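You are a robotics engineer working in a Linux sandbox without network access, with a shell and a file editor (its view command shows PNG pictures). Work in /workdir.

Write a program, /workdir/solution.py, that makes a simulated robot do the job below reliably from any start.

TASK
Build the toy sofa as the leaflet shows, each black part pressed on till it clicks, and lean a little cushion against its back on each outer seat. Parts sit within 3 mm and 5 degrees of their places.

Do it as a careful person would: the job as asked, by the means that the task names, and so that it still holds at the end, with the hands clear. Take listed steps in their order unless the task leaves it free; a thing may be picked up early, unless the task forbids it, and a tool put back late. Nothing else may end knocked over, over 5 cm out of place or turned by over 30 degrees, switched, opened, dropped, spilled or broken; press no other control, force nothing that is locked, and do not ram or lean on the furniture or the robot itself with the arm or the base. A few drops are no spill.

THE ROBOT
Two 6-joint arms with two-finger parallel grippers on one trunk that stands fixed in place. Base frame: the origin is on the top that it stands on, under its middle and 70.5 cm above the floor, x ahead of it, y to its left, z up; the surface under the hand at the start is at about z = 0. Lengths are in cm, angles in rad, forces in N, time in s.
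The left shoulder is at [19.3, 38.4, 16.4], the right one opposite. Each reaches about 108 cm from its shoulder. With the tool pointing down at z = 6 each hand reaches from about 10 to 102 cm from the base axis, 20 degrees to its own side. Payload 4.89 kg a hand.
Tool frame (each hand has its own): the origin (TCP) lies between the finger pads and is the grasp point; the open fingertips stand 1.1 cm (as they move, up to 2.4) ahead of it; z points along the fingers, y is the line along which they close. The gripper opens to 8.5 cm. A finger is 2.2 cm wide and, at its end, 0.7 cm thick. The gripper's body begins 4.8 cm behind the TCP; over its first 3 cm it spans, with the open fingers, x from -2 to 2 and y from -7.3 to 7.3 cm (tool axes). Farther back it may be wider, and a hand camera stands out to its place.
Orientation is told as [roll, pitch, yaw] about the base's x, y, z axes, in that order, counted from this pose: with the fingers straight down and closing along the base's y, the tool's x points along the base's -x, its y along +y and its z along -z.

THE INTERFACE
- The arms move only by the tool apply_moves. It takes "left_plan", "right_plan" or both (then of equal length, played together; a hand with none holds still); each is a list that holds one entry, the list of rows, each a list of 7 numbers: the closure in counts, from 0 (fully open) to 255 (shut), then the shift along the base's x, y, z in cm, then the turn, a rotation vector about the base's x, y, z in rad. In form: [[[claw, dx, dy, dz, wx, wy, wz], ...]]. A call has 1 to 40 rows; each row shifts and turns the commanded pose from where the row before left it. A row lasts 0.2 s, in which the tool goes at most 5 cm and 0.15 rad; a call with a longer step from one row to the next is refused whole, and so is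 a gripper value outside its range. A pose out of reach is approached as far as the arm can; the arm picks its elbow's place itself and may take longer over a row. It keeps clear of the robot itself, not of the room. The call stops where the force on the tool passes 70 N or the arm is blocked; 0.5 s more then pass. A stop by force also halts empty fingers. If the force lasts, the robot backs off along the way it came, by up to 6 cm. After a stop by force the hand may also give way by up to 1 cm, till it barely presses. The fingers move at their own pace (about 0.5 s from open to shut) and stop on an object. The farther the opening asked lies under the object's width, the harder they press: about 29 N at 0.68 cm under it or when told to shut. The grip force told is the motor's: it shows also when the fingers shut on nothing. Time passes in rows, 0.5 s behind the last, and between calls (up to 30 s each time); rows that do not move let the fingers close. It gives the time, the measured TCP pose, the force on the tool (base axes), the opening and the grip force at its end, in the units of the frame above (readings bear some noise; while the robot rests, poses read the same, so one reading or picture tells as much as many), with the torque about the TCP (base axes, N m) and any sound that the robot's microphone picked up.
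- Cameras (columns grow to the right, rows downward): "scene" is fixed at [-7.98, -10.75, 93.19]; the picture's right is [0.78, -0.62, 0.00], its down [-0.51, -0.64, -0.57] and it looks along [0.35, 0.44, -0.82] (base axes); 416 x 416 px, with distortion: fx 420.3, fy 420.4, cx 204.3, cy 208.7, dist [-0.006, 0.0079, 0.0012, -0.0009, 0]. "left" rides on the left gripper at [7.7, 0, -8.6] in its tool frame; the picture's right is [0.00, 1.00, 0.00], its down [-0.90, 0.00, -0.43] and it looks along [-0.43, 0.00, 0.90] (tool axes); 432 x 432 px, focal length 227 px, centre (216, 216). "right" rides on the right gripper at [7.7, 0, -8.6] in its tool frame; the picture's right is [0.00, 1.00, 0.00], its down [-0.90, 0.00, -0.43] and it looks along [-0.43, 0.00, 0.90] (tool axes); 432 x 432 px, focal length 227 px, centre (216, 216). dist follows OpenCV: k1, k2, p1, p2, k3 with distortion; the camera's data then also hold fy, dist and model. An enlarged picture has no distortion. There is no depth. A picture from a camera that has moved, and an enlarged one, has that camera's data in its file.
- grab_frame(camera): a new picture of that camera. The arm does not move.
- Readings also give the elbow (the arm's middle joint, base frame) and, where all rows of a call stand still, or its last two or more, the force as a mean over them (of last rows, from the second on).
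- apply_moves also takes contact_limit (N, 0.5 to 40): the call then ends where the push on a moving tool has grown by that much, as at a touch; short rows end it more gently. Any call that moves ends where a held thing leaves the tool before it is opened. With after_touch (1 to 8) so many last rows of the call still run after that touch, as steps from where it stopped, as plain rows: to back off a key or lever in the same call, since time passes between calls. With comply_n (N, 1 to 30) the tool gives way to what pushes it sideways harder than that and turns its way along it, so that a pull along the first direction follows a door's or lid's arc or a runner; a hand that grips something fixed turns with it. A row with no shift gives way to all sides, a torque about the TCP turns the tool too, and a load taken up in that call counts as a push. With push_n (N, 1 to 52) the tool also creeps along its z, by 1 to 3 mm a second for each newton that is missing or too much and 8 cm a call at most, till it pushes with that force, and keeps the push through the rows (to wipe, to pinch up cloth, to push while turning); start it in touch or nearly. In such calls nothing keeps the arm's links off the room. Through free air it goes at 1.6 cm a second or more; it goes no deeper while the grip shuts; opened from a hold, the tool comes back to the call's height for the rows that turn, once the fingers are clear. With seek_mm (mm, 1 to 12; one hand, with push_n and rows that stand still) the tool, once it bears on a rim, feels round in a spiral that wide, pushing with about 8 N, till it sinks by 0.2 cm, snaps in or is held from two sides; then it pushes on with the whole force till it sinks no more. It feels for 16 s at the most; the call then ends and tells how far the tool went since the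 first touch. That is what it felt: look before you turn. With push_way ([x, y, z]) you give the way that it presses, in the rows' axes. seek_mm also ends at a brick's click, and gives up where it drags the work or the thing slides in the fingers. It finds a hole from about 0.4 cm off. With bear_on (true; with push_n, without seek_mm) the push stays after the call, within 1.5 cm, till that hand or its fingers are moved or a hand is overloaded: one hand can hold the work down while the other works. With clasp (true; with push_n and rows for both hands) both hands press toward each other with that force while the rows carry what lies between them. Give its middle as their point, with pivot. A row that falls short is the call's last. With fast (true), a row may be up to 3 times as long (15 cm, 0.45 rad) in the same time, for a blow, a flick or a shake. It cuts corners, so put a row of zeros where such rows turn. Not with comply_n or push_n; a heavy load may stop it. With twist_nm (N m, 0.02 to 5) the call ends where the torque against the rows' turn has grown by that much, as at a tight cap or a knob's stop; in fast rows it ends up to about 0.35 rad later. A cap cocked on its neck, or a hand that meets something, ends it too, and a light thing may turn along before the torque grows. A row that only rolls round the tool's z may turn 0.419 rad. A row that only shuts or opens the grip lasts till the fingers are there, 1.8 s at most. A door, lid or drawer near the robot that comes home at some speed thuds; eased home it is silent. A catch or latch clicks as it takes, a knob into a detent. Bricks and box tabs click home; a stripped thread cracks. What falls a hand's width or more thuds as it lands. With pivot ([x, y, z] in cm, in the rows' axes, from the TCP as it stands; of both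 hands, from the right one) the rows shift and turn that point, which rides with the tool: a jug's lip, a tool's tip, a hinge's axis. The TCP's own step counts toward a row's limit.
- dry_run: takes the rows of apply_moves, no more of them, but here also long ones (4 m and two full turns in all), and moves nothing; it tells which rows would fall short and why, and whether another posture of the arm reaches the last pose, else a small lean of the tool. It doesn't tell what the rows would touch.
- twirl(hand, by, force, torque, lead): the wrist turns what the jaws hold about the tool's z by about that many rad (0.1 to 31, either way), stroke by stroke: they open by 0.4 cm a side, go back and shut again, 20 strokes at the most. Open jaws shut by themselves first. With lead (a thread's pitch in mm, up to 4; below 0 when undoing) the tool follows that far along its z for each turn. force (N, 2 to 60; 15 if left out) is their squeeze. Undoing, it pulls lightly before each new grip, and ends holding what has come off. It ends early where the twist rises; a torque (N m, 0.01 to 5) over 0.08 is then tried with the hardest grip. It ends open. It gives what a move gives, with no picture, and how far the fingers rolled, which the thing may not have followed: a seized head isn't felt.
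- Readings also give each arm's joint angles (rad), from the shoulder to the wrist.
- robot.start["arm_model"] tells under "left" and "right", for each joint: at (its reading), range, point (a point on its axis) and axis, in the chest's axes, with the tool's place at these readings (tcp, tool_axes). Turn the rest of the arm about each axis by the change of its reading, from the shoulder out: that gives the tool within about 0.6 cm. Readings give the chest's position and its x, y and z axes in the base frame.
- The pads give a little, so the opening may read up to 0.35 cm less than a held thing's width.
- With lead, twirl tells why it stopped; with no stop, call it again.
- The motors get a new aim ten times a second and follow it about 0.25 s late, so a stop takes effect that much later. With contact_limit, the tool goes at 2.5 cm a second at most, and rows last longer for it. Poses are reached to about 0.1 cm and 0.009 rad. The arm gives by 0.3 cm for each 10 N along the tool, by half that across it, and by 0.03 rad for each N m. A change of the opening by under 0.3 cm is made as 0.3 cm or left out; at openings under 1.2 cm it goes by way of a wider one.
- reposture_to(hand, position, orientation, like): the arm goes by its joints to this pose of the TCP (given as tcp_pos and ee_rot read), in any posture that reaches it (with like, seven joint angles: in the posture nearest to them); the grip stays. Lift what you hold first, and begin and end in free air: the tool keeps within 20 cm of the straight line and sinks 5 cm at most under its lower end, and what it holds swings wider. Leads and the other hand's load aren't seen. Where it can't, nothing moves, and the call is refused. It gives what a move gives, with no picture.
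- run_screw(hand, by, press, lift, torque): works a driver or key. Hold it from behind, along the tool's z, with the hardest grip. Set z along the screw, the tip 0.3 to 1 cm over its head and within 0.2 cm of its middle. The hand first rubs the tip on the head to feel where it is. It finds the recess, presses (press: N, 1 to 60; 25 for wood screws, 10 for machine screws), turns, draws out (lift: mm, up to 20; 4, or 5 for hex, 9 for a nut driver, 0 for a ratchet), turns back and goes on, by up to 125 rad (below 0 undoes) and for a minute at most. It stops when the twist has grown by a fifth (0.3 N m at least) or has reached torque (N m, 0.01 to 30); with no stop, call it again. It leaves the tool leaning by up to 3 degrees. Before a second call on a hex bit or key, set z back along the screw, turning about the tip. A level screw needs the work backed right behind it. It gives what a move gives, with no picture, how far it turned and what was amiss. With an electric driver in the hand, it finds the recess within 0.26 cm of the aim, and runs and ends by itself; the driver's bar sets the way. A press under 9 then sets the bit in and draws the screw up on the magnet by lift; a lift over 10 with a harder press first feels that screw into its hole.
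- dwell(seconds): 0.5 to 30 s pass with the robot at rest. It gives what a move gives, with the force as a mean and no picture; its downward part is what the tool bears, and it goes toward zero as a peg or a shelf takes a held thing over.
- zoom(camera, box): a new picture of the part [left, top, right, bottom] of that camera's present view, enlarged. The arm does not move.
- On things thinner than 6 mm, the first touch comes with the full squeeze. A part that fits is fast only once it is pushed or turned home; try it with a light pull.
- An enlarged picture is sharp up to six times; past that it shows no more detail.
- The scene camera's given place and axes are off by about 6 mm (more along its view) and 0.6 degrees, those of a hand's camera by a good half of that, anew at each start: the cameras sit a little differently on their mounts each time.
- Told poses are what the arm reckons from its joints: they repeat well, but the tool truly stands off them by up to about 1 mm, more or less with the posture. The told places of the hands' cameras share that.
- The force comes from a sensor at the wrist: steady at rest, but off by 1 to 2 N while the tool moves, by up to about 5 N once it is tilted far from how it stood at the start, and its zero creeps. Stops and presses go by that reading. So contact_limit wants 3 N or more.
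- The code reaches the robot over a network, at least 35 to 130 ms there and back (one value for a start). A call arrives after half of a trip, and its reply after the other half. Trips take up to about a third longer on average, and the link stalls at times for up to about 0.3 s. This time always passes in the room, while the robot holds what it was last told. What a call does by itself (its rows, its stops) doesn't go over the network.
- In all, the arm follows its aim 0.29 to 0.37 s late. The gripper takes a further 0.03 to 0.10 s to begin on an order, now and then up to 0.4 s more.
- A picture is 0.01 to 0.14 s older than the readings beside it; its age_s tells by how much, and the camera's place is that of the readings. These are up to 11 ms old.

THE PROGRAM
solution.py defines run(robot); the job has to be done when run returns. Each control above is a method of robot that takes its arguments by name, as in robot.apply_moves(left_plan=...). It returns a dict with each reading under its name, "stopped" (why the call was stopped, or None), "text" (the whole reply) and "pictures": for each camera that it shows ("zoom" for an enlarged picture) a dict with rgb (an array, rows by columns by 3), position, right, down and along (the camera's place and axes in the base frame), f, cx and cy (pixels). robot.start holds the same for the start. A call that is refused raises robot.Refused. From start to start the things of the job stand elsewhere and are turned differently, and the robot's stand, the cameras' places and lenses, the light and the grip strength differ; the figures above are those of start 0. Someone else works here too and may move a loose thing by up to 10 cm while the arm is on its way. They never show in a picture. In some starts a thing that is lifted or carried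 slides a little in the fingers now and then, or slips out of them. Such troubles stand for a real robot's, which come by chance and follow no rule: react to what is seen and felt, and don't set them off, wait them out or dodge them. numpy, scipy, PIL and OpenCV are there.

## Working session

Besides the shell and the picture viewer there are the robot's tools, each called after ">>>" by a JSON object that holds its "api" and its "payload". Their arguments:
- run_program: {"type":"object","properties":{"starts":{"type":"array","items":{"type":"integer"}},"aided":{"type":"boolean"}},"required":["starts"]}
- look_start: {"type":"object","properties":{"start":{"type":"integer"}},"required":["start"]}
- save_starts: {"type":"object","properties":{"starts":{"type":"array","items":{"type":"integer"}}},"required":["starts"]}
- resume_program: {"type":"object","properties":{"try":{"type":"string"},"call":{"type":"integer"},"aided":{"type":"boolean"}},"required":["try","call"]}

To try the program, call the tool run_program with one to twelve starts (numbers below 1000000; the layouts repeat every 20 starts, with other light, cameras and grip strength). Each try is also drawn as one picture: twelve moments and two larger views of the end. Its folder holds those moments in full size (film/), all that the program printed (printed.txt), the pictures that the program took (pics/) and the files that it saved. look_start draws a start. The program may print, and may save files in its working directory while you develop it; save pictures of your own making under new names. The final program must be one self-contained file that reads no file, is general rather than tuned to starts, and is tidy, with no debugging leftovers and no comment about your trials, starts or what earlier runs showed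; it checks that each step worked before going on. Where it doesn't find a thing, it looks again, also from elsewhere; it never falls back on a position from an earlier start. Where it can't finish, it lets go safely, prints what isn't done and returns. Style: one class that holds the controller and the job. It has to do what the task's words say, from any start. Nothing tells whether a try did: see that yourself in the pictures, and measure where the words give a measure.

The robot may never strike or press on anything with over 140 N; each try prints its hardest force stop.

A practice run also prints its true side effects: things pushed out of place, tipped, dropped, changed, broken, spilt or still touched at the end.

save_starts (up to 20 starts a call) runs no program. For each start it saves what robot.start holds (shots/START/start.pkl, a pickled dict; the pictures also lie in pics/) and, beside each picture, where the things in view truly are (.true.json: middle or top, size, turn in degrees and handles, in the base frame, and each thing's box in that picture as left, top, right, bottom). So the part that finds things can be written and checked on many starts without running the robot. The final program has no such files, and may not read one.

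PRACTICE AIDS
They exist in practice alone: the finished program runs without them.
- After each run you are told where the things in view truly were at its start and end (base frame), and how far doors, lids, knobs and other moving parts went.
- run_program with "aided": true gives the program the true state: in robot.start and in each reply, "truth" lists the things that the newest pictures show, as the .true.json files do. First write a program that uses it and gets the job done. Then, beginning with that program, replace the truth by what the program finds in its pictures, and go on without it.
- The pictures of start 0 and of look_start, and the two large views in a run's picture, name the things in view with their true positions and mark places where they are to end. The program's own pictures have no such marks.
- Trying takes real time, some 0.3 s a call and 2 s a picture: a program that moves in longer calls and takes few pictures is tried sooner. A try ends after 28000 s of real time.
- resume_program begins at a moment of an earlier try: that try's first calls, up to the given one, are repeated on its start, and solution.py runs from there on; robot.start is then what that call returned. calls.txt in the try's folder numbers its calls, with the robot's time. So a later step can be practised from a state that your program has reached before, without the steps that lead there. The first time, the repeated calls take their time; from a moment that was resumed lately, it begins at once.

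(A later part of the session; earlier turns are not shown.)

```bash
cd /workdir && sed -n 331,640p src/e_job.py
```

```text
        log("hover", result.count, result.share, (result.pose - part.pose)[:3, 3], np.degrees(apart(result.pose, part.pose)[1]))  #DBG
        if result.share < 0.5:
            raise RuntimeError(f"the {part.kind.name} is no longer where it was")
        goal = result.pose @ grasp
        self.opening[hand] = min(width + PLAY, FULL_OPENING)
        self.move(hand, backed(goal, 4.0), rest=2)
        stopped = self.follow(hand, line(self.tool(hand), goal, 0.5), rest=1, contact_limit=7)
        if stopped and apart(self.tool(hand), goal)[0] > 0.35:
            raise RuntimeError(f"the fingers touched something before they were round the {part.kind.name}")
        self.set_opening(hand, max(width - 1.0, 0))
        log("gripped", self.width(hand), self.now[hand + "_finger_force"], self.now[hand + "_wrist_force"], (self.tool(hand) - goal)[:3, 3])  #DBG
        if not -0.55 < self.width(hand) - width < 0.3:
            raise RuntimeError(f"the fingers did not close on the {part.kind.name} as planned")
        in_tool = inverse(self.tool(hand)) @ result.pose
        self.held = Record(part=part, hand=hand, width=self.width(hand), origin=result.pose, gripped=in_tool,
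                           in_tool=in_tool)
        self.held.first = in_tool  #DBG
        self.loose = [thing for thing in self.loose if thing is not part]

    def take(self, part, targets):
        """Picks a part up for one of the targets or for a place on the way; gives the plan."""
        plan = self.approach(part, targets)
        log("plan", plan.hand, "cost", plan.cost, "width", plan.width, "grasp", plan.grasp[:3, 3], plan.grasp[:3, 2], "tilts", tilt_of(part.pose @ plan.grasp), tilt_of(plan.target @ plan.grasp), "to", plan.target[:3, 3])  #DBG
        self.grip(plan.hand, part, plan.grasp, plan.width)
        self.lift()
        return plan

    def stand_up(self, part):
        """Stands a lying back up in a tray: one hand lifts it by its edges, and the other one takes it by its faces."""
        self.take(part, [part.pose])
        giver, taker, boxes = self.held.hand, other_hand(self.held.hand), self.obstacles()
        in_tool, width = self.held.in_tool, 2 * BACK.half[1]
        away = np.sign(inverse(in_tool)[0, 3])
        grasp = facing_down((-away * BACK_ASIDE, 0, BACK.half[2] - 1.2), np.pi * (away < 0))
        places = np.array([place for place in self.free_places(part)
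                           if self.is_clear(taker, [place @ grasp], width + PLAY, boxes, other=MAST)])
        if not len(places):
            raise RuntimeError("there is no room to stand the back up")
        place = places[self.strain(taker, places @ grasp).argmin()]
        meetings = np.array([flat_pose(x, y, 24, yaw) @ pose(rotation=spin((lean, 0, 0))) for x, y, yaw, lean in
                             itertools.product((26, 34), (-10, 0, 10), np.arange(12) * np.pi / 6, (0.8, -0.8))])
        gives, takes = meetings @ inverse(in_tool), meetings @ grasp
        costs = self.strain(giver, gives) + self.strain(taker, takes) + np.where(tilt_of(gives) < STEEPEST, 0, np.inf)
        self.park(taker, meetings[:, :3, 3])
        if not any(self.is_clear(taker, [takes[k], backed(takes[k], HOVER)], width + 3, boxes,
                                 other=self.body(giver, joints_for(giver, gives[k]))) and self.travel(giver, gives[k])
                   for k in np.argsort(costs)[:min(30, np.isfinite(costs).sum())]):
            raise RuntimeError("the hands find no place to meet")
        self.measure_hold()
        self.opening[taker] = width + 3
        log("meet", part.pose[:3, 3], part.pose[:3, 0], self.now[giver + "_wrist_force"], self.now[giver + "_wrist_torque"])  #DBG
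        if not self.travel(taker, backed(part.pose @ grasp, HOVER), [part.pose @ grasp]):
            raise RuntimeError("the second hand does not get to the back")
        self.grip(taker, part, grasp, width)
        self.held.origin = place
        self.set_opening(giver, FULL_OPENING)
        self.move(giver, backed(self.tool(giver), HOVER))
        self.park(giver, [part.pose[:3, 3], place[:3, 3]])
        self.set_down(place)
        return place[:3, 3]

    def check_hold(self):
        if self.width(self.held.hand) < self.held.width - 0.6:
            raise RuntimeError(f"the {self.held.part.kind.name} slipped out of the fingers")

    def measure_hold(self):
        """Measures in a picture how the part sits between the fingers, since it may have slid."""
        held = self.held
        tool, others = self.tool(held.hand), self.others(held.part)
        view = self.picture(held.hand, carry(held.part.pose, CORNERS * (held.part.kind.half + 1)))
        self.check_hold()
        held.part.pose = tool @ held.gripped
        down = unit(tool[2, 1] * tool[:3, 1] - UP)
        axes = np.stack([np.cross(tool[:3, 1], down), tool[:3, 1], down], 1)
        firm, slid = (fit(held.part, [view], (aside, 0.08, sag, 0.01, pitch, 0.01), others, reach, axes)
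                      for aside, sag, pitch, reach in ((0.12, 0.2, 0.012, 0.35), (0.2, 0.7, 0.025, 1.0)))
        if slid.share > max(firm.share + 0.15, 0.7):
            held.in_tool = held.gripped = inverse(tool) @ slid.pose
        elif firm.share > 0.5:
            held.in_tool = inverse(tool) @ firm.pose
        held.part.pose = tool @ held.in_tool
        log("in hand", firm.count, round(firm.share, 2), round(slid.share, 2), (held.in_tool - held.first)[:3, 3], np.degrees(apart(held.in_tool, held.first)[1]), self.width(held.hand))  #DBG

    def height_over(self, target):
        return (self.held.part.pose - target)[2, 3]

    def lift(self):
        self.move(self.held.hand, shifted(self.tool(self.held.hand), LIFT * UP), step=1.0)
        self.check_hold()

    def lower(self, target, limit=5.0, beyond=0.3):
        """Lowers the held part to its target till it touches; gives how far above the target it is then."""
        hand, goal = self.held.hand, target @ inverse(self.held.in_tool)
        self.move(hand, shifted(goal, 1.8 * UP), rest=2)
        stopped = self.follow(hand, line(self.tool(hand), shifted(goal, -beyond * UP), 0.2), rest=1, contact_limit=limit)
        self.check_hold()
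        log("lowered", (self.tool(hand) - goal)[:3, 3], self.now[hand + "_wrist_force"], stopped)  #DBG
        return self.height_over(target)

    def let_go(self):
        """Opens the fingers a little and draws them back."""
        held, self.held = self.held, None
        self.set_opening(held.hand, held.width + PLAY)
        self.move(held.hand, backed(self.tool(held.hand), HOVER - 1), step=1.0)

    def carry_over(self, target):
        hand = self.held.hand
        if not self.travel(hand, shifted(target @ inverse(self.held.in_tool), LIFT * UP)):
            raise RuntimeError(f"no way was found to carry the {self.held.part.kind.name}")
        self.check_hold()

    def set_down(self, target):
        """Sets the held part down in a tray or on the table."""
        part, hand = self.held.part, self.held.hand
        self.carry_over(target)
        self.measure_hold()
        if self.lower(target, 4.0, 0.8) > 0.7:
            raise RuntimeError(f"something lies where the {part.kind.name} was to be set down")
        self.let_go()
        part.pose = target
        self.loose.append(part)

    def bring(self, seat):
        """Brings the held part over its seat on the frame, measuring both on the way; gives its target."""
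        hand = self.held.hand
        self.measure_frame(hand, like=self.frame.pose @ seat @ inverse(self.held.in_tool))
        self.measure_hold()
        for _ in range(3):
            self.carry_over(self.frame.pose @ seat)
            self.measure_hold()
            before = self.frame.pose
            if self.check_frame(self.picture(hand, self.frame_corners())) is False:
                self.measure_frame(hand)
            elif apart(self.frame.pose @ seat, before @ seat)[0] < 0.6:
                return self.frame.pose @ seat
        raise RuntimeError("the frame does not hold still")

    def press(self, hand, part, seat):
        """Presses on a part with the shut fingers till it clicks."""
        target = self.frame.pose @ seat
        top = carry(target, (0, 0, part.kind.half[2]))
        self.opening[hand] = 0.0
        for x in part.kind.press_at:
            spot = top + x * target[:3, 0]
            tools = [facing_down(UP, yaw_of(target) + k * np.pi / 2, pitch) for pitch in (0, 0.2, -0.2) for k in range(4)]
            tools = [pose(spot - tip_reach(0) * tool[:3, 2], tool[:3, :3]) for tool in tools]
            tools.sort(key=lambda tool: apart(tool, self.tool(hand))[1] + 8 * tilt_of(tool))
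            if not any(self.is_clear(hand, [shifted(tool, 0.3 * UP)], 0, self.obstacles())
                       and self.travel(hand, shifted(tool, 3.5 * UP), [tool]) for tool in tools):
                continue
            start = self.tool(hand)
            self.follow(hand, line(start, shifted(start, -4.0 * UP), 0.3), contact_limit=5)
            log("press touch", self.tool(hand)[2, 3] - start[2, 3] + 3.5)  #DBG
            for force in (15, 25, 35, 45, 52):
                if "snap" not in self.heard:
                    self.follow(hand, [], rest=5, push_n=force, push_way=[0, 0, -1])
                    log("press", force, self.tool(hand)[2, 3] - start[2, 3] + 3.5, self.now[hand + "_wrist_force"], self.heard)  #DBG
            self.move(hand, start, step=1.0)
            if "snap" in self.heard:
                return True
        return False

    def push_on(self, seat):
        """Sets the held black part on its pegs and presses it home."""
        part, hand = self.held.part, self.held.hand
        target = self.bring(seat)
        self.heard = ""
        if 0.6 < self.lower(target, 8.0) < 2.0:
            self.follow(hand, [], rest=4, push_n=15, push_way=[0, 0, -1], seek_mm=5)
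            log("seek", (self.tool(hand) @ self.held.in_tool - target)[:3, 3], [l[:200] for l in self.now["text"].splitlines() if "since" in l or "first touch" in l])  #DBG
        if "snap" not in self.heard and self.height_over(target) < 0.7:
            self.follow(hand, [], rest=4, push_n=18, push_way=[0, 0, -1])
            log("pushed", (self.tool(hand) @ self.held.in_tool - target)[:3, 3], self.now[hand + "_wrist_force"])  #DBG
        if "snap" not in self.heard and not -1.0 < self.height_over(target) < 0.7:
            raise RuntimeError(f"the {part.kind.name} does not go onto its pegs")
        self.let_go()
        self.frame.riders.append((part, seat))
        clicked = False
        try:
            clicked = "snap" in self.heard or self.press(hand, part, seat)
        finally:
            if not clicked:
                self.loose.append(self.frame.riders.pop()[0])
        if not clicked:
            raise RuntimeError(f"the {part.kind.name} did not click")

    def lean_on(self, seat, way):
        """Stands the held cushion against the back, in the given way, from which it settles into its seat."""
        part, hand = self.held.part, self.held.hand
        for _ in range(3):
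            if self.lower(self.bring(way), 3.0) < 0.6:
                self.let_go()
                self.frame.riders.append((part, seat))
                return self.check_cushions(hand)
            self.lift()
        raise RuntimeError("the cushion does not come down onto its seat")

    def check_cushions(self, hand):
        """Looks whether the cushions lean in their places; one that does not counts as loose again."""
        self.measure_frame(hand)
        view = self.look(hand, self.frame_corners(), 24, -0.5 * self.frame.pose[:2, 1])
        view = self.picture(hand, self.frame_corners()) if view is None else view
        for rider, seat in [entry for entry in self.frame.riders if entry[0].kind is CUSHION]:
            rider.pose = self.frame.pose @ seat
            others = [body for body in bodies_of([self.frame]) if body[0] is not CUSHION]
            result = fit(rider, [view], (0.4, 0.3, 0.1, 0.1, 0.1, 0.1), others, reach=0.7)
            shift, turn = apart(result.pose, rider.pose)
            log("cushion", result.count, result.share, (inverse(self.frame.pose) @ result.pose)[:3, 3], "lean", np.degrees(levelled(result.pose)[1]), shift, np.degrees(turn))  #DBG
            if result.share < 0.55 or shift > 0.5 or turn > 0.2:
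                self.frame.riders = [entry for entry in self.frame.riders if entry[0] is not rider]
                self.loose.append(rider)

    # ------------------------------------------------------------ the job

    def withdraw(self, hand):
        """Draws an empty hand back from whatever it is close to."""
        if self.now[hand + "_finger_force"] > 5 and self.width(hand) > 0.5:
            self.set_opening(hand, self.width(hand) + PLAY)
        if self.tool(hand)[2, 3] < 14 or apart(*map(self.tool, HANDS))[0] < 16:
            self.follow(hand, line(self.tool(hand), backed(self.tool(hand), 4.0), 1.0), rest=1, contact_limit=20)

    def free_hands(self):
        """After a mishap: puts a held part back and draws the hands back; gives where that part should be."""
        held = self.held
        if held:
            self.withdraw(other_hand(held.hand))
            try:
                self.check_hold()
                self.lift()
                self.set_down(held.origin)
            except self.mishaps:
                tool = self.tool(held.hand)
                if self.held and self.width(held.hand) > held.width - 0.6:
                    self.follow(held.hand, line(tool, shifted(tool, -tool[2, 3] * UP), 0.5), contact_limit=4)
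                self.held = None
        for hand in HANDS:
            self.withdraw(hand)
        return held.part.pose[:3, 3] if held else None

    def get_bearings(self):
        """Finds the frame, the trays and the loose parts, and measures the cameras' mounts on the way."""
        if self.frame and self.frame.riders:
            self.measure_frame(HANDS[int(self.frame.pose[1, 3] > 15)])
        else:
            self.find_frame()
        for hand in HANDS:
            if not self.mount[hand].any():
                self.calibrate(hand)
        self.survey()

    def open_steps(self):
        taken = [seat for _, seat in self.frame.riders] if self.frame else []
        return [step for step in STEPS if not any(seat is other for seat in step.seats for other in taken)]

    def do_step(self, step, near):
        """Takes a part to its seat, or to a tray if it has to be turned first; gives where it is then if still loose."""
        self.slack = 0.0
        part = self.inspect(step.kind, near)
        if part.kind is BACK and part.pose[2, 2] < 0.6:
            return self.stand_up(part)
        ways = step.seats + step.askew
        targets = [self.frame.pose @ way for way in ways]
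        plan = self.take(part, targets)
        for seat, way, target in zip(itertools.cycle(step.seats), ways, targets):
            if target is plan.target:
                return self.lean_on(seat, way) if step.kind is CUSHION else self.push_on(seat)
        self.set_down(plan.target)
        return plan.target[:3, 3]

    def work(self):
        """Goes through the steps in their order; after mishaps it takes its bearings anew."""
        near, lost, tries = None, True, collections.Counter()
        near, lost = resumed_at(self)  #DBG
        while self.open_steps():
            step = self.open_steps()[0]
            tries[step.name] += 1
            if tries[step.name] > 10:
                return
            try:
                if lost:
                    self.get_bearings()
                    lost = False
                checkpoint(self, step.name, near)  #DBG
                near, self.wary = self.do_step(step, near), False
            except self.mishaps as mishap:
                print(f"Trying the {step.name} anew: {mishap}.")
                log("MISHAP", str(mishap)[:200], "" if type(mishap) is RuntimeError else traceback.format_exc())  #DBG
                if _D.strict: raise  #DBG
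                near, self.wary = self.free_hands(), True
                lost = lost or tries[step.name] % 3 == 0

    def build(self):
        try:
            for hand in HANDS:
                tool = self.tool(hand)
                if RESUME: break  #DBG
                self.follow(hand, line(tool, shifted(tool, (-3, 0, max(38 - tool[2, 3], 0)))), rest=1)
            self.work()
        finally:
            undone = ", ".join(step.name for step in self.open_steps())
            print(f"Not done: {undone}." if undone else "The sofa is built.")
            log("RESULT", undone or "built")  #DBG
            self.free_hands()
            for hand in HANDS if self.frame else ():
                self.park(hand, self.frame_corners())


def run(robot):
    return debug_run(robot)  #DBG
    SofaBuilder(robot).build()
```

```bash
cd /workdir && cat src/d_motion.py src/z_debug.py
```

```text
class SofaBuilder:
    """Controls the two arms and does the job. A step that fails raises RuntimeError and is tried anew."""

    def __init__(self, robot):
        self.robot = robot
        self.mishaps = (RuntimeError, ValueError, robot.Refused)
        self.now = dict(robot.start)
        self.heard = ""
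        self.opening = {hand: FULL_OPENING for hand in HANDS}   # as last asked for
        self.mount = {hand: np.zeros(6) for hand in HANDS}      # each camera's error on its mount
        self.held = None                                        # the part in a hand, with that hand and its width
        self.slack = 0.0                                        # how much of the arms' margins is given up
        self.wary = False                                       # whether the last try ended in a mishap
        self.bumps = {hand: [] for hand in HANDS}               # postures in which an arm was blocked
        self.frame, self.trays, self.loose = None, [], []
        self.zone, self.left_end = np.zeros(len(COMPASS)), -SHOULDER[1]

    # ------------------------------------------------------------ readings and plain moves

    def tool(self, hand):
        turn = Rotation.from_euler("xyz", self.now[hand + "_ee_rot"]).as_matrix()
        return pose(self.now[hand + "_tcp_pos"], turn @ FINGERS_DOWN)

    def joints(self, hand):
        return np.delete(self.now[hand + "_joint angles"], 2)

    def width(self, hand):
        return min(self.now[hand + "_grip_width"], FULL_OPENING)

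    def rows(self, hand, poses):
        claw = int(round(255 * (1 - self.opening[hand] / FULL_OPENING)))
        return [[claw, *(b[:3, 3] - a[:3, 3]).tolist(), *spin_of(b[:3, :3] @ a[:3, :3].T).tolist()]
                for a, b in zip([self.tool(hand)] + poses, poses)]

    def follow(self, hand, poses, rest=0, **options):
        """Moves the tool through the poses and rests for some rows; gives the reason if the move was stopped."""
        rows = self.rows(hand, poses + (poses[-1:] or [self.tool(hand)]) * rest)
        for first in range(0, len(rows), 40):
            reply = self.robot.apply_moves(**{hand + "_plan": [rows[first:first + 40]]}, **options)
            self.now.update(reply)
            self.heard += str(reply.get("heard") or "")
            if self.held:
                self.held.part.pose = self.tool(self.held.hand) @ self.held.in_tool
            trace(self, hand, reply, options)  #DBG
            if reply["stopped"]:
                return reply["stopped"]
        return None

    def move(self, hand, goal, step=1.5, rest=1, **options):
        """A short straight move that has to get through."""
        stopped = self.follow(hand, line(self.tool(hand), goal, step, 0.1), rest, **options)
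        if stopped:
            raise RuntimeError(f"the {hand} hand was stopped: {stopped}")

    def set_opening(self, hand, opening):
        self.opening[hand] = float(np.clip(opening, 0, FULL_OPENING))
        self.follow(hand, [], rest=3)

    # ------------------------------------------------------------ keeping clear

    def things(self):
        return ([self.frame] if self.frame else []) + self.trays + self.loose

    def obstacles(self, without=None):
        return [box for thing in self.things() if thing is not without for box in boxes_of(thing)]

    def others(self, thing):
        """The parts that may hide or adjoin a thing in a picture."""
        carried = [self.held.part] if self.held else []
        return bodies_of([other for other in self.things() + carried if other is not thing])

    def mark_zone(self):
        """The zone spans the job's things and the table between them and the robot."""
        parts = [part for entry in PARTS.values() for part in self.candidates(entry.kind)]
        corners = np.vstack([carry(thing.pose, CORNERS * (thing.kind.half + 3 * (thing.kind.finish is not WOOD)))
                             for thing in [self.frame] + self.trays + parts])[:, :2]
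        self.zone = (np.vstack([corners, corners * [0, 1]]) @ COMPASS.T).max(0)

    def room_gap(self, spheres):
        """Gap to what may stand outside the zone: toys, the leaflet ahead, and on the left a curtain and a wall."""
        x, y, z, radius = np.moveaxis(spheres, -1, 0)
        outside = (spheres[..., :2] @ COMPASS.T - self.zone).max(-1)
        gaps = [np.maximum(distance - outside, z - height) for distance, height in HEADROOM]
        gaps += [np.maximum((z - 2 * (x - self.zone[0] - 1)) / np.sqrt(5), z - HEADROOM[-1][1]),
                 np.maximum(self.left_end + 8 - y, 23 - x), self.left_end + 18 - y]
        return (np.min(gaps, 0) - radius).min(-1)

    def curtain_cost(self, hand, angles):
        """For rows of joint angles: grows as the wrist comes near where the curtain hangs."""
        wrist = arm_shape(hand, angles)[1][:, WRIST_SPHERES:]
        return 0.2 * np.minimum(wrist[..., 0] - 13, wrist[..., 1] + 2 - self.left_end).max(1).clip(0)

    def body(self, hand, angles=None):
        """The spheres of an arm and its hand."""
        tools, arm = arm_shape(hand, self.joints(hand) if angles is None else angles)
        return np.concatenate([arm, moved_spheres(tools, hand_spheres(self.width(hand)))], 1)[0]

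    def clearance(self, hand, angles, opening, boxes, held=None, margin=0.0, other=None):
        """For each row of joint angles, the room that is left; `other` are the other arm's spheres."""
        tools, arm = arm_shape(hand, angles)
        gripper = moved_spheres(tools, hand_spheres(opening))
        bulky, sunk = arm + BULK * (0, 0, 0, 1), arm - BULK * (0, 0, 1, 0)
        upper = bulky[:, 3:TRUNK_SPHERES]
        firm = [box_gap(upper[:, :3], boxes), box_gap(bulky[:, TRUNK_SPHERES:], boxes),
                self.left_end + 21 - (upper[..., 1] + upper[..., 3]).max(1)]
        if held:
            part = moved_spheres(tools @ held.in_tool, box_spheres(held.part.kind.half))
            gripper = np.concatenate([gripper, part], 1)
            firm.append(sphere_gap(part, upper))
        every = np.concatenate([arm[:, 3:], gripper], 1)
        other = self.body(other_hand(hand)) if other is None else other
        spare = [self.room_gap(np.concatenate([sunk[:, TRUNK_SPHERES:], gripper], 1)), sphere_gap(every, other) - 1.8,
                 sphere_gap(every, MAST) - 0.5, sphere_gap(upper, MAST) + 0.2,
                 sphere_gap(np.concatenate([arm[:, -2:], gripper], 1), arm[:, :WRIST_SPHERES]) - 1.3,
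                 sphere_gap(arm[:, WRIST_SPHERES + 1:], arm[:, :TRUNK_SPHERES])]
        spare += [10 * np.abs(angles[:, :3] - bump[:3]).max(1) - SLACK for bump in self.bumps[hand]]
        return np.min(firm + [box_gap(gripper, boxes) - margin, np.min(spare, 0) + self.slack], 0)

    def is_clear(self, hand, tools, opening, boxes, **options):
        """Whether the arm reaches all these poses in one posture, with nothing in its way."""
        angles = all_joints(hand, tools)
        return np.ptp(angles, axis=0).max() < 2 and self.clearance(hand, angles, opening, boxes, **options).min() >= 0

    # ------------------------------------------------------------ ways through the air

    def route(self, hand, start, goal, opening, boxes, held=None, other=None):
        """Tool poses of a free way from the joint angles `start` to the goal, or None.

        Ways grow from both ends till they meet. Out of a tight place they only lead to more room, and since things
        may have been moved, they soon climb to a level above them all.
        """
        end = joints_for(hand, goal)
        if end is None:
            return None
        ends = arm_shape(hand, np.array([start, end]))[0][:, :3, 3]
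        level = max([at[2, 3] + np.abs(at[2, :3]) @ half for at, half in boxes] + [8]) + (6 if held else 3.5)
        other = self.body(other_hand(hand)) if other is None else other

        def room_at(angles):
            tools = arm_shape(hand, angles)[0]
            climbed = (ends[:, 2] + np.linalg.norm(tools[:, None, :2, 3] - ends[:, :2], axis=2)).min(1)
            room = np.minimum(self.clearance(hand, angles, opening, boxes, held, 1.2, other), 0)
            return np.where(tools[:, 2, 3] < np.minimum(climbed - 3 - 10 * self.slack, level), -np.inf, room)

        def grown(tree, station):
            way = min(tree, key=lambda way: np.abs(way[-1] - station).sum())
            angles = swing(hand, way[-1], station)
            for rows in (angles[::5], angles):
                room = room_at(rows)
                if (room < np.maximum.accumulate(room) - 0.2).any():
                    return None
            if room[-1] < room[0] or not np.abs(all_joints(hand, arm_shape(hand, angles)[0]) - angles)[2:].max() < 0.1:
                return None
            tree.append(np.vstack([way, angles[1:]]))
            return tree[-1]

        trees, rows = ([start[None]], [end[None]]), stations(hand, start, end)
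        for station in rows[room_at(rows) >= room_at(np.array([start, end])).min()]:
            first, second = (grown(tree, station) for tree in trees)
            if first is not None and second is not None:
                return list(arm_shape(hand, np.vstack([first, second[-2::-1]])[2:-1:2])[0]) + [goal]
        return None

    def reachable(self, hand, poses):
        """Asks the robot whether it would get through the poses."""
        stride = len(poses) // 39 + 1
        try:
            text = self.robot.dry_run(**{hand + "_plan": [self.rows(hand, poses[::-1][::stride][::-1])]})["text"]
        except self.robot.Refused as refusal:
            log("dry refused", refusal)  #DBG
            return False
        if "would fall short" in text: log("dry", hand, poses[-1][:3, 3], text[:150])  #DBG
        return "would fall short" not in text

    def travel(self, hand, goal, then=()):
        """Goes to the goal on a free way; False, without moving, if there is none or `then` is out of reach."""
        held = self.held if self.held and self.held.hand == hand else None
        boxes = self.obstacles() + (boxes_of(self.held.part) if self.held and not held else [])
        way = self.route(hand, self.joints(hand), goal, max(self.width(hand), self.opening[hand]), boxes, held)
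        if way is None: log("no route", hand, goal[:3, 3])  #DBG
        if way is None or not self.reachable(hand, way + list(then)):
            return False
        stopped = self.follow(hand, way, rest=2)
        if stopped:
            if "blocked" in stopped:
                self.bumps[hand].append(self.joints(hand))
            raise RuntimeError(f"the {hand} hand was stopped on its way: {stopped}")
        return True

    def parking_places(self, hand, points):
        """High tool poses in which an arm leaves the room over the points free, the best first."""
        side = 1 if hand == "left" else -1
        tools = [facing_down(shoulder_of(hand) + (24 * np.cos(angle), 24 * np.sin(angle), 39), angle)
                 for angle in side * np.radians([-60, -45, -20, 10, 35, 60, 90])]
        columns = np.array([[x, y, z, 0] for x, y, _ in points for z in (5, 15, 25, 35, 45)])
        boxes, base = self.obstacles(), self.body(other_hand(hand))[:3]
        tools = [tool for tool in tools if self.is_clear(hand, [tool], FULL_OPENING, boxes, other=base)]
        gaps = [min(sphere_gap(self.body(hand, joints_for(hand, tool))[3:], columns), 25)
                - 0.05 * apart(tool, self.tool(hand))[0] - 50 * self.curtain_cost(hand, joints_for(hand, tool))[0]
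                for tool in tools]
        return [tools[k] for k in np.argsort(gaps)[::-1]]

    def park(self, hand, points):
        for tool in self.parking_places(hand, points):
            if apart(tool, self.tool(hand))[0] < 1 or self.travel(hand, tool):
                return

    # ------------------------------------------------------------ looking

    def picture(self, hand, around=None):
        """A picture of a hand's camera, enlarged around the given points."""
        if around is None:
            reply = self.robot.grab_frame(camera=hand)
        else:
            pixels = project(camera_at(self.tool(hand)), around).clip(0, 432)
            half = np.clip(np.ptp(pixels, axis=0).max() / 2 + 8, 36, 215)
            u, v = np.clip((pixels.min(0) + pixels.max(0)) / 2, half, 432 - half)
            reply = self.robot.zoom(camera=hand, box=[float(k) for k in (u - half, v - half, u + half, v + half)])
        self.now.update(reply)
        data = reply["pictures"][hand if around is None else "zoom"]
        spheres = np.vstack([self.body(other_hand(hand)), self.body(hand)[:WRIST_SPHERES], MAST])
        keep_picture(data, hand, self.tool(hand), self.width(hand), self.mount[hand], spheres)  #DBG
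        return make_view(data, hand, self.tool(hand), self.width(hand), self.mount[hand], spheres)

    def look(self, hand, points, distance, slant=(0, 0), like=None):
        """A picture of the points from about this distance, or None if the hand finds no place for that.

        slant is the wished offset of the camera for each cm of its height; like is a wished turn of the tool.
        """
        centre, start = (points.min(0) + points.max(0)) / 2, self.joints(hand)
        held = self.held if self.held and self.held.hand == hand else None
        aims = itertools.product((0.3, 0.42), (0, -0.4, 0.4)) if held else [(aim, 0) for aim in (-0.1, 0.08, 0.25, 0.4)]
        rays = [camera_at(np.eye(4)).pose[:3, :3] @ unit(np.array([aside, -np.tan(aim), 1])) for aim, aside in aims]
        turns = [facing_down(UP, yaw, pitch)[:3, :3]
                 for yaw in np.arange(24) * np.pi / 12 for pitch in (0, -0.25, 0.25, -0.5, 0.5)]
        tools, costs = [], []
        for turn, ray, farther in itertools.product(turns, rays, (1.0, 1.25, 1.55)):
            tools.append(pose(centre - turn @ (ray * distance * farther + CAMERA_PLACE), turn))
            costs.append(2 * np.linalg.norm(turn @ ray + unit(np.r_[slant, 1.0])) + farther
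                         + (0.6 * apart(tools[-1], like)[1] if like is not None else 0))
        tools = np.array(tools)
        local = (points - tools[:, None, :3, 3]) @ tools[:, :3, :3]
        u, v = project(camera_at(np.eye(4)), local).transpose(2, 0, 1)
        hidden = (np.abs(u - 216) > 210) | (v < 5) | (v > 250)
        if held:
            hidden |= in_line_with(CAMERA_PLACE, local.reshape(-1, 3), [(held.part.kind, held.in_tool)]).reshape(u.shape)
        postures = all_joints(hand, tools)
        costs += 2 * hidden.mean(1) + 0.3 * tilt_of(tools) + 0.04 * np.abs(postures - start).sum(1)
        costs += self.curtain_cost(hand, postures)
        boxes, other, opening = self.obstacles(), self.body(other_hand(hand)), max(self.width(hand), self.opening[hand])
        tall = [body for body in self.others(None) if box_distance(centre, [(body[1], body[0].half)]) > 1.5
                and body[0] is BACK and not held]
        tries = 0
        best = np.argsort(costs)[:min(500, np.isfinite(costs).sum())]
        for tool, angles in zip(tools[best], postures[best]):
            eye = carry(tool, CAMERA_PLACE)
            sight = np.c_[np.linspace(eye, centre, 14)[2:], np.linspace(0.5, 3.0, 12)]
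            robot = np.vstack([other, self.body(hand, angles)[:WRIST_SPHERES], MAST])
            if sphere_gap(sight, robot) < 0 or in_line_with(eye, centre[None], tall)[0] and np.ptp(points, axis=0).max() < 15:
                continue
            if self.clearance(hand, angles, opening, boxes, held, 1.5, other)[0] < 0:
                continue
            if self.travel(hand, tool):
                return self.picture(hand, points)
            tries += 1
            if tries == 6:
                break
        log("no look", hand, centre)  #DBG
        return None

    def look_with_any(self, points, distance, slant=(0, 0)):
        """Looks with the hand that suits the place, else with the other one."""
        centre = points.mean(0)
        ease = {hand: abs(np.linalg.norm((centre - shoulder_of(hand))[:2]) - 48) + 0.5 * self.tool(hand)[2, 3]
                for hand in HANDS}
        for hand in [self.held.hand] if self.held else sorted(HANDS, key=ease.get):
            self.park(other_hand(hand), [centre])
            view = self.look(hand, points, distance, slant)
            if view is not None:
                return view
        return None
import pickle, traceback, os, time  #DBG
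np.set_printoptions(precision=2, suppress=True, linewidth=200, legacy="1.25")  #DBG
_D = Record(log=None, pics=[], calls=0, b=None, strict=False)  #DBG
def log(*a):  #DBG
    if _D.log: print("[%d %.0fs]" % (_D.calls, _D.b.now.get("t", 0)), *[round(float(x), 3) if isinstance(x, (float, np.floating)) else x for x in a], file=_D.log, flush=True)  #DBG
def trace(b, hand, reply, options):  #DBG
    if reply["stopped"] and "contact_limit" not in options or reply.get("heard"): log("  >", str(reply["stopped"])[:110], reply.get("heard"), b.joints(hand) if "blocked" in str(reply["stopped"]) else "")  #DBG
    for l in reply["text"].splitlines():  #DBG
        if "leant" in l or "struck" in l or "touch" in l and "arm" in l: log("  !!", l[:120], b.joints(hand))  #DBG
def keep_picture(*a):  #DBG
    _D.pics.append((_D.calls,) + tuple(np.array(x) if isinstance(x, np.ndarray) else x for x in a))  #DBG
def state_of(b):  #DBG
    t = lambda x: (x.kind.name, x.pose, x.score)  #DBG
    return dict(opening=dict(b.opening), mount={h: m.copy() for h, m in b.mount.items()}, frame=t(b.frame), riders=[(t(r), s) for r, s in b.frame.riders], trays=[t(x) for x in b.trays], loose=[t(x) for x in b.loose], zone=b.zone, left_end=b.left_end)  #DBG
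def restore(b, s):  #DBG
    K = {k.name: k for k in (FRAME, SEAT, ARM, BACK, ROLL, CUSHION, LONG_TRAY, WIDE_TRAY)}  #DBG
    t = lambda x: make_thing(K[x[0]], x[1], x[2])  #DBG
    b.opening, b.mount, b.frame, b.trays, b.loose, b.zone, b.left_end = s["opening"], s["mount"], t(s["frame"]), [t(x) for x in s["trays"]], [t(x) for x in s["loose"]], s["zone"], s["left_end"]  #DBG
    same = lambda r, p: min((q for st in STEPS if st.kind.name == r[0] for q in st.seats), key=lambda q: np.abs(q - p).sum())  #DBG
    b.frame.riders = [(t(r), same(r, p)) for r, p in s["riders"]]  #DBG
def resumed_at(b):  #DBG
    return (pickle.loads(RESUME[1]).get("near"), False) if RESUME else (None, True)  #DBG
def checkpoint(b, name, near=None):  #DBG
    log("=====", name); pickle.dump(dict(state_of(b), near=near), open("state_%d.pkl" % _D.calls, "wb"))  #DBG
class Counting:  #DBG
    def __init__(self, robot): self._r = robot; self.start = robot.start; self.Refused = robot.Refused  #DBG
    def __getattr__(self, name):  #DBG
        f = getattr(self._r, name)  #DBG
        def g(**k):  #DBG
            _D.calls += 1; return f(**k)  #DBG
        return g  #DBG
def debug_run(robot):  #DBG
    b = _D.b = SofaBuilder(Counting(robot)); _D.log = open("log.txt", "w"); _D.pics = []; _D.calls = 0; t0 = time.process_time()  #DBG
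    try:  #DBG
        if RESUME:  #DBG
            restore(b, pickle.loads(RESUME[1])); _D.calls = RESUME[0]  #DBG
            b.now.update(robot.dwell(seconds=0.5))  #DBG
            resumed(b)  #DBG
        else: b.build()  #DBG
    except Exception:  #DBG
        log(traceback.format_exc()); print(traceback.format_exc()[-400:])  #DBG
    log("end; cpu", time.process_time() - t0, "pics", len(_D.pics))  #DBG
    pickle.dump(_D.pics, open("pics.pkl", "wb")); _D.log.close()  #DBG
def resumed(b):  #DBG
    b.build()  #DBG
RESUME = None  #DBG
```

```bash
cd /workdir && cat src/a_geom.py src/c_wgrasp.py
```

```text
"""Builds the toy sofa with two arms and their hand cameras. Lengths are in cm, angles in rad."""
import collections
import functools
import itertools
from types import SimpleNamespace as Record

import cv2
import numpy as np
from scipy.spatial.transform import Rotation

# ---------------------------------------------------------------- poses

HANDS = ("right", "left")
UP = np.array([0.0, 0.0, 1.0])
FINGERS_DOWN = np.diag([-1.0, 1.0, -1.0])
MIRROR = np.diag([1.0, -1.0, 1.0, 1.0])


def pose(position=(0, 0, 0), rotation=None):
    matrix = np.eye(4)
    matrix[:3, 3] = position
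    if rotation is not None:
        matrix[:3, :3] = rotation
    return matrix


def spin(vector):
    return cv2.Rodrigues(np.asarray(vector, float))[0]


def spin_of(rotation):
    return Rotation.from_matrix(rotation).as_rotvec()


def flat_pose(x, y, z, yaw):
    return pose((x, y, z), spin(UP * yaw))


def facing_down(position, yaw=0.0, pitch=0.0):
    """A tool pose with the fingers down."""
    return pose(position, spin(UP * yaw) @ spin((0, pitch, 0)) @ FINGERS_DOWN)


def yaw_of(matrix):
    return np.arctan2(matrix[1, 0], matrix[0, 0])


def inverse(matrix):
    return pose(-matrix[:3, :3].T @ matrix[:3, 3], matrix[:3, :3].T)


def carry(matrix, points):
    return np.asarray(points, float) @ matrix[:3, :3].T + matrix[:3, 3]


def shifted(matrix, shift):
    return pose(matrix[:3, 3] + shift, matrix[:3, :3])


def backed(tool, by):
    """A tool pose drawn back along its fingers."""
    return shifted(tool, -by * tool[:3, 2])


def unit(vector):
    return vector / (np.linalg.norm(vector, axis=-1, keepdims=True) + 1e-12)


def apart(a, b):
    """Distance and angle between two poses."""
    cosine = (np.trace(a[:3, :3].T @ b[:3, :3]) - 1) / 2
    return np.linalg.norm(a[:3, 3] - b[:3, 3]), np.arccos(np.clip(cosine, -1, 1))


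def line(a, b, step=4.5, turn=0.13):
    """The poses on the straight way from a to b, without a."""
    shift, twist = b[:3, 3] - a[:3, 3], spin_of(b[:3, :3] @ a[:3, :3].T)
    count = int(max(1, np.ceil(np.linalg.norm(shift) / step), np.ceil(np.linalg.norm(twist) / turn)))
    return [pose(a[:3, 3] + shift * k / count, spin(twist * k / count) @ a[:3, :3]) for k in range(1, count + 1)]


def box_distance(points, boxes):
    """Signed distance of points from the nearest of the boxes, (pose, half sizes) each."""
    columns = np.ascontiguousarray(np.reshape(points, (-1, 3)).T)
    nearest = np.full(columns.shape[1], np.inf)
    for place, half in boxes:
        beyond = np.abs(place[:3, :3].T @ (columns - place[:3, 3:])) - half[:, None]
        nearest = np.minimum(nearest, np.sqrt((np.maximum(beyond, 0) ** 2).sum(0)) + np.minimum(beyond.max(0), 0))
    return nearest.reshape(points.shape[:-1])


def tilt_of(tools):
    """The angle between the fingers and straight down."""
    return np.arccos(np.clip(-tools[..., 2, 2], -1, 1))


CORNERS = np.array(list(itertools.product((-1.0, 1.0), repeat=3)))

# ---------------------------------------------------------------- the robot's body

# The right arm's measures; the left arm is its mirror image.
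SHOULDER = np.array([6.0, -42.0, 16.4])
UPPER_ARM, FOREARM, SIDE_STEP, WRIST_STEP, TOOL_LENGTH = 42.5, 39.2, 13.4, 10.0, 24.2
JOINT_LOW = np.array([-2.9, -1.55, 0.25, -1.05, 0.35, -2.98])
JOINT_HIGH = np.array([2.9, 1.85, 2.82, 4.6, 2.79, 2.98])
CAMERA_PLACE = np.array([7.7, 0.0, -8.6])
CAMERA_ALONG = np.array([-0.4305, 0.0, 0.9026])
FULL_OPENING = 8.5
MAST = np.array([[0, 0, 3, 5.2], [0, 0, 9, 4.5], [6, 0, 13.5, 3.6], [0, 0, 14, 4], [-6, 0, 13.5, 3.6]]
                + [[-0.33 * k, 0, 15 + k, 3.2] for k in range(4, 70, 4)])


def other_hand(hand):
    return HANDS[hand == "right"]


def shoulder_of(hand):
    return SHOULDER * [1, 1 if hand == "right" else -1, 1]


def all_joints(hand, tools):
    """Joint angles (N, 6) for tool poses with the elbow up; NaN where they are out of reach."""
    tools = np.reshape(tools, (-1, 4, 4))
    if hand == "left":
        tools = MIRROR @ tools @ MIRROR
    (xx, xy, xz), (zx, zy, zz) = tools[:, :3, 0].T, tools[:, :3, 2].T
    dx, dy, dz = (tools[:, :3, 3] - TOOL_LENGTH * tools[:, :3, 2] - SHOULDER).T
    radius = np.hypot(dx, dy)
    pan = np.arctan2(dy, dx) - np.arcsin(SIDE_STEP / np.maximum(radius, SIDE_STEP))
    c, s = np.cos(pan), np.sin(pan)
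    z_out, z_side, x_out, x_side = zx * c + zy * s, zy * c - zx * s, xx * c + xy * s, xy * c - xx * s
    pitch = np.arctan2(-z_out, -zz)
    cp, sp = np.cos(pitch), np.sin(pitch)
    out, high = dx * c + dy * s - WRIST_STEP * cp, dz + WRIST_STEP * sp
    cosine = np.clip((out ** 2 + high ** 2 - UPPER_ARM ** 2 - FOREARM ** 2) / (2 * UPPER_ARM * FOREARM), -1, 1)
    elbow = np.arccos(cosine)
    lift = np.arctan2(out, high) - np.arctan2(FOREARM * np.sin(elbow), UPPER_ARM + FOREARM * cosine)
    side = np.arccos(np.clip(z_side, -1, 1))
    roll = np.arctan2(x_side * np.sin(side) + z_side * (x_out * sp + xz * cp), xz * sp - x_out * cp)
    angles = np.stack([pan, lift, elbow, lift + elbow - pitch, side, roll], 1)
    reached = (radius > SIDE_STEP + 2.5) & ((angles > JOINT_LOW) & (angles < JOINT_HIGH)).all(1)
    return np.where(reached[:, None], angles, np.nan)


def joints_for(hand, tool):
    angles = all_joints(hand, tool)[0]
    return None if np.isnan(angles[0]) else angles


def arm_shape(hand, angles):
    """Tool poses (N, 4, 4) and the arm's covering spheres (N, M, 4) for rows of joint angles."""
    pan, lift, elbow, wrist, side, roll = np.atleast_2d(angles).T[:, :, None]
    out = np.hstack([np.cos(pan), np.sin(pan), 0 * pan])
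    left = np.hstack([-np.sin(pan), np.cos(pan), 0 * pan])
    pitch = lift + elbow - wrist
    link = np.cos(pitch) * out - np.sin(pitch) * UP
    z = np.cos(side) * left - np.sin(side) * (np.sin(pitch) * out + np.cos(pitch) * UP)
    x = -np.cos(roll) * link - np.sin(roll) * np.cross(z, link)
    top = SHOULDER + 0 * out
    bend = top + UPPER_ARM * (np.sin(lift) * out + np.cos(lift) * UP)
    end = bend + FOREARM * (np.sin(lift + elbow) * out + np.cos(lift + elbow) * UP)
    centre = end + SIDE_STEP * left + WRIST_STEP * link
    tools = np.tile(np.eye(4), (len(out), 1, 1))
    tools[:, :3] = np.stack([x, np.cross(z, x), z, centre + TOOL_LENGTH * z], -1)
    balls = [(top - 13 * UP, 7.6), (top - 6 * UP, 6.2), (top + UP, 6.3), (top + 7 * left, 6.1), (top + 15 * left, 6.6)]
    balls += [(top + 13.8 * left + (bend - top) * k / 7, 6.2 if k in (1, 7) else 5.2) for k in range(1, 8)]
    balls += [(bend + 7 * left, 6.0), (bend + left, 6.0)]
    balls += [(bend + 0.7 * left + (end - bend) * k / 7, 4.6) for k in range(1, 7)]
    balls += [(end + k * left, 4.5) for k in (-1, 6.5, SIDE_STEP)]
    balls += [(centre - k * link, 4.5) for k in (11.5, 5)] + [(centre + k * z, 4.5) for k in (-1.5, 4, 9)]
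    spheres = np.stack([np.hstack([place, np.full((len(out), 1), radius)]) for place, radius in balls], 1)
    if hand == "left":
        return MIRROR @ tools @ MIRROR, spheres * [1, -1, 1, 1]
    return tools, spheres


def stations(hand, start, end):
    """Rows of joint angles that a way from start to end might pass, the plainest first."""
    def beside(angles, shifts):
        rows = all_joints(hand, [shifted(arm_shape(hand, angles)[0][0], shift) for shift in shifts])
        return list(rows[np.abs(rows - angles).max(1) < 2])

    rows, chance = [(start + end) / 2], np.random.default_rng(0)
    for by in (3, 7, 12, 20):
        rows += beside(start, [by * UP]) + beside(end, [by * UP])
    for (up, out), angles in itertools.product(((5, 5), (12, 12), (2, 10)), (start, end)):
        rows += beside(angles, ring(up * UP, out, 6)[0])
    for share, (lift, elbow) in itertools.product((0.0, 0.5, 1.0), ((0.1, 1.5), (-0.3, 1.9))):
        pan, roll = (start + (end - start) * share)[[0, 5]]
        rows.append([pan, lift, elbow, lift + elbow, np.pi / 2, roll])
    scattered = start + chance.random((90, 1)) * (end - start) + chance.normal(0, 0.35, (90, 6))
    return np.vstack([rows, scattered.clip(JOINT_LOW + 0.1, JOINT_HIGH - 0.1)])


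def swing(hand, start, end):
    """Rows of joint angles from start to end, two for each row of a move."""
    tools = arm_shape(hand, np.linspace(start, end, 9))[0]
    shift, turn = np.max([apart(a, b) for a, b in zip(tools, tools[1:])], 0) * 8
    count = 1 + int(max(shift / 3.8, turn / 0.13, np.abs(end - start).max() / 0.16))
    return np.linspace(start, end, 2 * count + 1)


TRUNK_SPHERES, WRIST_SPHERES = 12, 20   # the spheres up to the elbow, and from the wrist on
BULK = np.r_[[0] * 3, [2.1] * 11, [3.0] * 6, 3.8, [2.2] * 6, 1.2][:, None]   # what an arm needs beyond each sphere


def tip_reach(opening):
    """How far the fingertips stand ahead of the TCP."""
    return 1.1 + 5.715 * (np.sqrt(1 - (opening / 11.43 - 0.11) ** 2) - 0.774)


def hand_spheres(opening):
    """Covering spheres of the gripper and its camera in the tool's frame."""
    y, tip = opening / 2, tip_reach(opening)
    pads = [[x, s * (y + 0.38), tip - z, 0.38] for s in (-1, 1) for z in (0.38, 1.4, 2.6) for x in (-0.72, 0, 0.72)]
    links = [(y + 0.8, tip - 1.4, 0.65), (y + 0.8, tip - 2.6, 0.65), (y + 0.9, tip - 4.4, 1.4), (y + 1.1, -5.6, 2.0),
             (3.6, -8.0, 2.3), *np.linspace((y + 2.4, tip - 5.3, 1.25), (5.9, -6.6 - y / 2, 1.3), 3)]
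    links = [[0, s * side, z, radius] for s in (-1, 1) for side, z, radius in links]
    body = [[0, 0, -8.8, 4.0], [0, 0, -12, 4.2], [7.9, 0, -9.8, 2.9], [5, 0, -11.5, 2.2], [-3.9, 0, -9.6, 2.6],
            [-3.9, 0, -11.4, 2.6]]
    return np.array(pads + links + body)


def box_spheres(half, radius=0.9):
    """Spheres that fill a box."""
    axes = [np.linspace(radius - h, h - radius, max(2, int(2 * h / 1.3))) for h in half]
    return np.array([[x, y, z, radius] for x in axes[0] for y in axes[1] for z in axes[2]])


def moved_spheres(tools, spheres):
    tools = np.reshape(tools, (-1, 4, 4))
    centres = spheres[:, :3] @ tools[:, :3, :3].transpose(0, 2, 1) + tools[:, None, :3, 3]
    return np.concatenate([centres, np.broadcast_to(spheres[:, 3:], centres.shape[:2] + (1,))], -1)


def box_gap(spheres, boxes):
    """Least gap between spheres and the table or the boxes, for each pose of a path."""
    return (np.minimum(box_distance(spheres[..., :3], boxes), spheres[..., 2]) - spheres[..., 3]).min(-1)


def sphere_gap(a, b):
    """Least gap between two sets of spheres, for each pose of a path."""
    a, b = a[..., :, None, :], b[..., None, :, :]
    return (np.linalg.norm(a[..., :3] - b[..., :3], axis=-1) - a[..., 3] - b[..., 3]).min((-1, -2))

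# ---------------------------------------------------------------- grasps and places

PAD_POINTS = np.array(list(itertools.product(np.linspace(-0.88, 0.88, 5), np.arange(0.1, 3.6, 0.2))))
PAD_AREA = 2.2 * 3.6
STEEPEST = 1.06     # the most that the fingers lean
HOVER = 6.5         # how far from a grasp the hand stops to look
LIFT = 4.5
LEG_COST = 1.2      # of taking a part and leaving it once more
BACK_ASIDE = 4.5    # how far from its middle each of two hands holds the back
CUSHION_LEAN = 0.25
PLAY = 0.9          # how much wider than a part the fingers stand when they come and go


@functools.cache
def grasps(name):
    """The ways to hold a part between the pads: tool poses in the part's frame, widths, costs, and which are turned alike."""
    kind = PARTS[name].kind
    asides = np.linspace(-1, 1, 9) if kind is CUSHION else np.array([0, 0.5, -0.5, 1.1, -1.1, 1.7, -1.7])
    tools, widths, costs, families = [], [], [], []
    for family, (axis, sign, step) in enumerate(itertools.product(range(3), (1, -1), range(24))):
        width = 2 * kind.half[axis]
        y = sign * np.eye(3)[axis]
        z = spin(np.eye(3)[axis] * step * np.pi / 12) @ np.eye(3)[axis - 1]
        x = np.cross(y, z)
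        extent = np.abs(z) @ (kind.half - kind.radius) + kind.radius
        depths = np.arange(min(extent - 0.3, 3.6 - extent), 0.7 - extent, -0.2)
        beside = (BACK_ASIDE, -BACK_ASIDE) if kind is BACK and axis == 2 else asides
        for aside, depth in itertools.product(beside, depths if width < FULL_OPENING - PLAY else ()):
            tip = aside * x + depth * z
            pad = tip + PAD_POINTS[:, :1] * x - PAD_POINTS[:, 1:] * z
            touching = pad[(np.abs(pad) < kind.half - 0.55 * kind.radius).all(1)]
            area = len(touching) / len(PAD_POINTS) * PAD_AREA
            if area > (0.7 if kind is CUSHION else 1.2):
                tools.append(pose(tip - tip_reach(width) * z, np.stack([x, y, z], 1)))
                widths.append(width)
                families.append(family)
                costs.append(0.5 * max(3.6 - area, 0) + 0.5 * abs(aside) + 0.1 * np.linalg.norm(touching.mean(0)))
    return Record(tools=np.array(tools), widths=np.array(widths), costs=np.array(costs), families=np.array(families))


def grasp_costs(kind, place, boxes):
    """For each grasp of a part at this place, the cost of leaning and of tight room; inf where the hand does not fit."""
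    known = grasps(kind.name)
    tools = place @ known.tools
    tilts, slopes, gaps = tilt_of(tools), np.abs(tools[:, 2, 1]), np.full(len(tools), -1.0)
    boxes = [(at, half) for at, half in boxes
             if box_distance(place[:3, 3], [(at, half)]) < 5 + 2 * (at[2, 3] + np.abs(at[2, :3]) @ half)]
    for width in np.unique(known.widths):
        rows = (known.widths == width) & (tilts < STEEPEST) & (slopes < 0.35 + levelled(place)[1])
        if rows.any():
            spheres = np.vstack([hand_spheres(width), hand_spheres(width + PLAY)])
            gaps[rows] = box_gap(moved_spheres(tools[rows], spheres), boxes) - 0.14 * np.sin(2 * tilts[rows])
    return np.where(gaps > 0.07, tilts ** 2 + 12 * slopes + 4 * np.maximum(0.3 - gaps, 0), np.inf)


def cheapest_legs(table, goals):
    """The cheapest chain of legs from the first place to one of the `goals` next places, and its cost.

    The table holds the cost of having the part at each place in each hand by each grasp.
    """
    flat, is_goal = table.reshape(len(table), -1), np.isin(np.arange(len(table)), np.arange(goals) + 1)
    to_go = np.where(is_goal, 0, np.inf)
    for _ in range(3):
        onward = (flat[1:] + to_go[1:, None]).min(0)
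        to_go = np.where(is_goal, 0, (flat + onward).min(1) + LEG_COST)
    legs, here = [], 0
    while 0 < to_go[here] < np.inf:
        way = (flat[here] + onward).argmin()
        there = 1 + (flat[1:, way] + to_go[1:]).argmin()
        legs.append((here, there, *divmod(way, table.shape[2])))
        here = there
    return legs, to_go[0]


def on_frame(kind, x, y, below=0.0):
    """The poses, all alike, in which a part stands on the frame at (x, y), with `below` cm of parts under it."""
    place = pose((x, y, PLATE_TOP + below + kind.half[2]))
    return [place @ pose(rotation=turn) for turn in own_turns(kind) if turn[2, 2] > 0]


def against_back(x, roll=0.0):
    """The poses in which a cushion stands on a seat and leans on the back; rolled, it stands on one corner."""
    turn, seat_top = spin((-CUSHION_LEAN, 0, 0)), PLATE_TOP + 2 * SEAT.half[2]
    _, depth, height = (CUSHION.skin @ turn.T).max(0)
    place = pose((x, 3.5 - BACK.half[1] - depth - 0.15, seat_top + height), turn)
    corner = pose((x + np.sign(roll) * CUSHION.half[0], 0, seat_top))
    place = corner @ pose(rotation=spin((0, roll, 0))) @ inverse(corner) @ place
    return [place @ pose(rotation=turn) for turn in own_turns(CUSHION)]


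# The leaflet's steps: what goes where on the frame. Where no arm gets there, a cushion may be put down askew.
STEPS = [Record(name=name, kind=kind, seats=on_frame(kind, *at), askew=[]) for name, kind, *at in (
    ("left seat", SEAT, 5.8, -0.6), ("right seat", SEAT, -5.8, -0.6), ("middle seat", SEAT, 0, -0.6),
    ("left arm", ARM, 9.95, -1.1), ("right arm", ARM, -9.95, -1.1), ("back", BACK, 0, 3.5),
    ("head roll", ROLL, 0, 3.5, 2 * BACK.half[2]))]
STEPS += [Record(name=name, kind=CUSHION, seats=against_back(x), askew=against_back(x, 0.13) + against_back(x, -0.13))
          for name, x in (("left cushion", 5.8), ("right cushion", -5.8))]

# What may stand round the job's things is not measured: from this far outside them the arms keep this high.
HEADROOM = [(1.2, 7.5), (5.0, 15.0), (30.0, 28.0)]
COMPASS = ring(0, 1, 24)[0][:, :2]
SLACK = 1.2         # how much of their margins the arms give up where there is no other way
```

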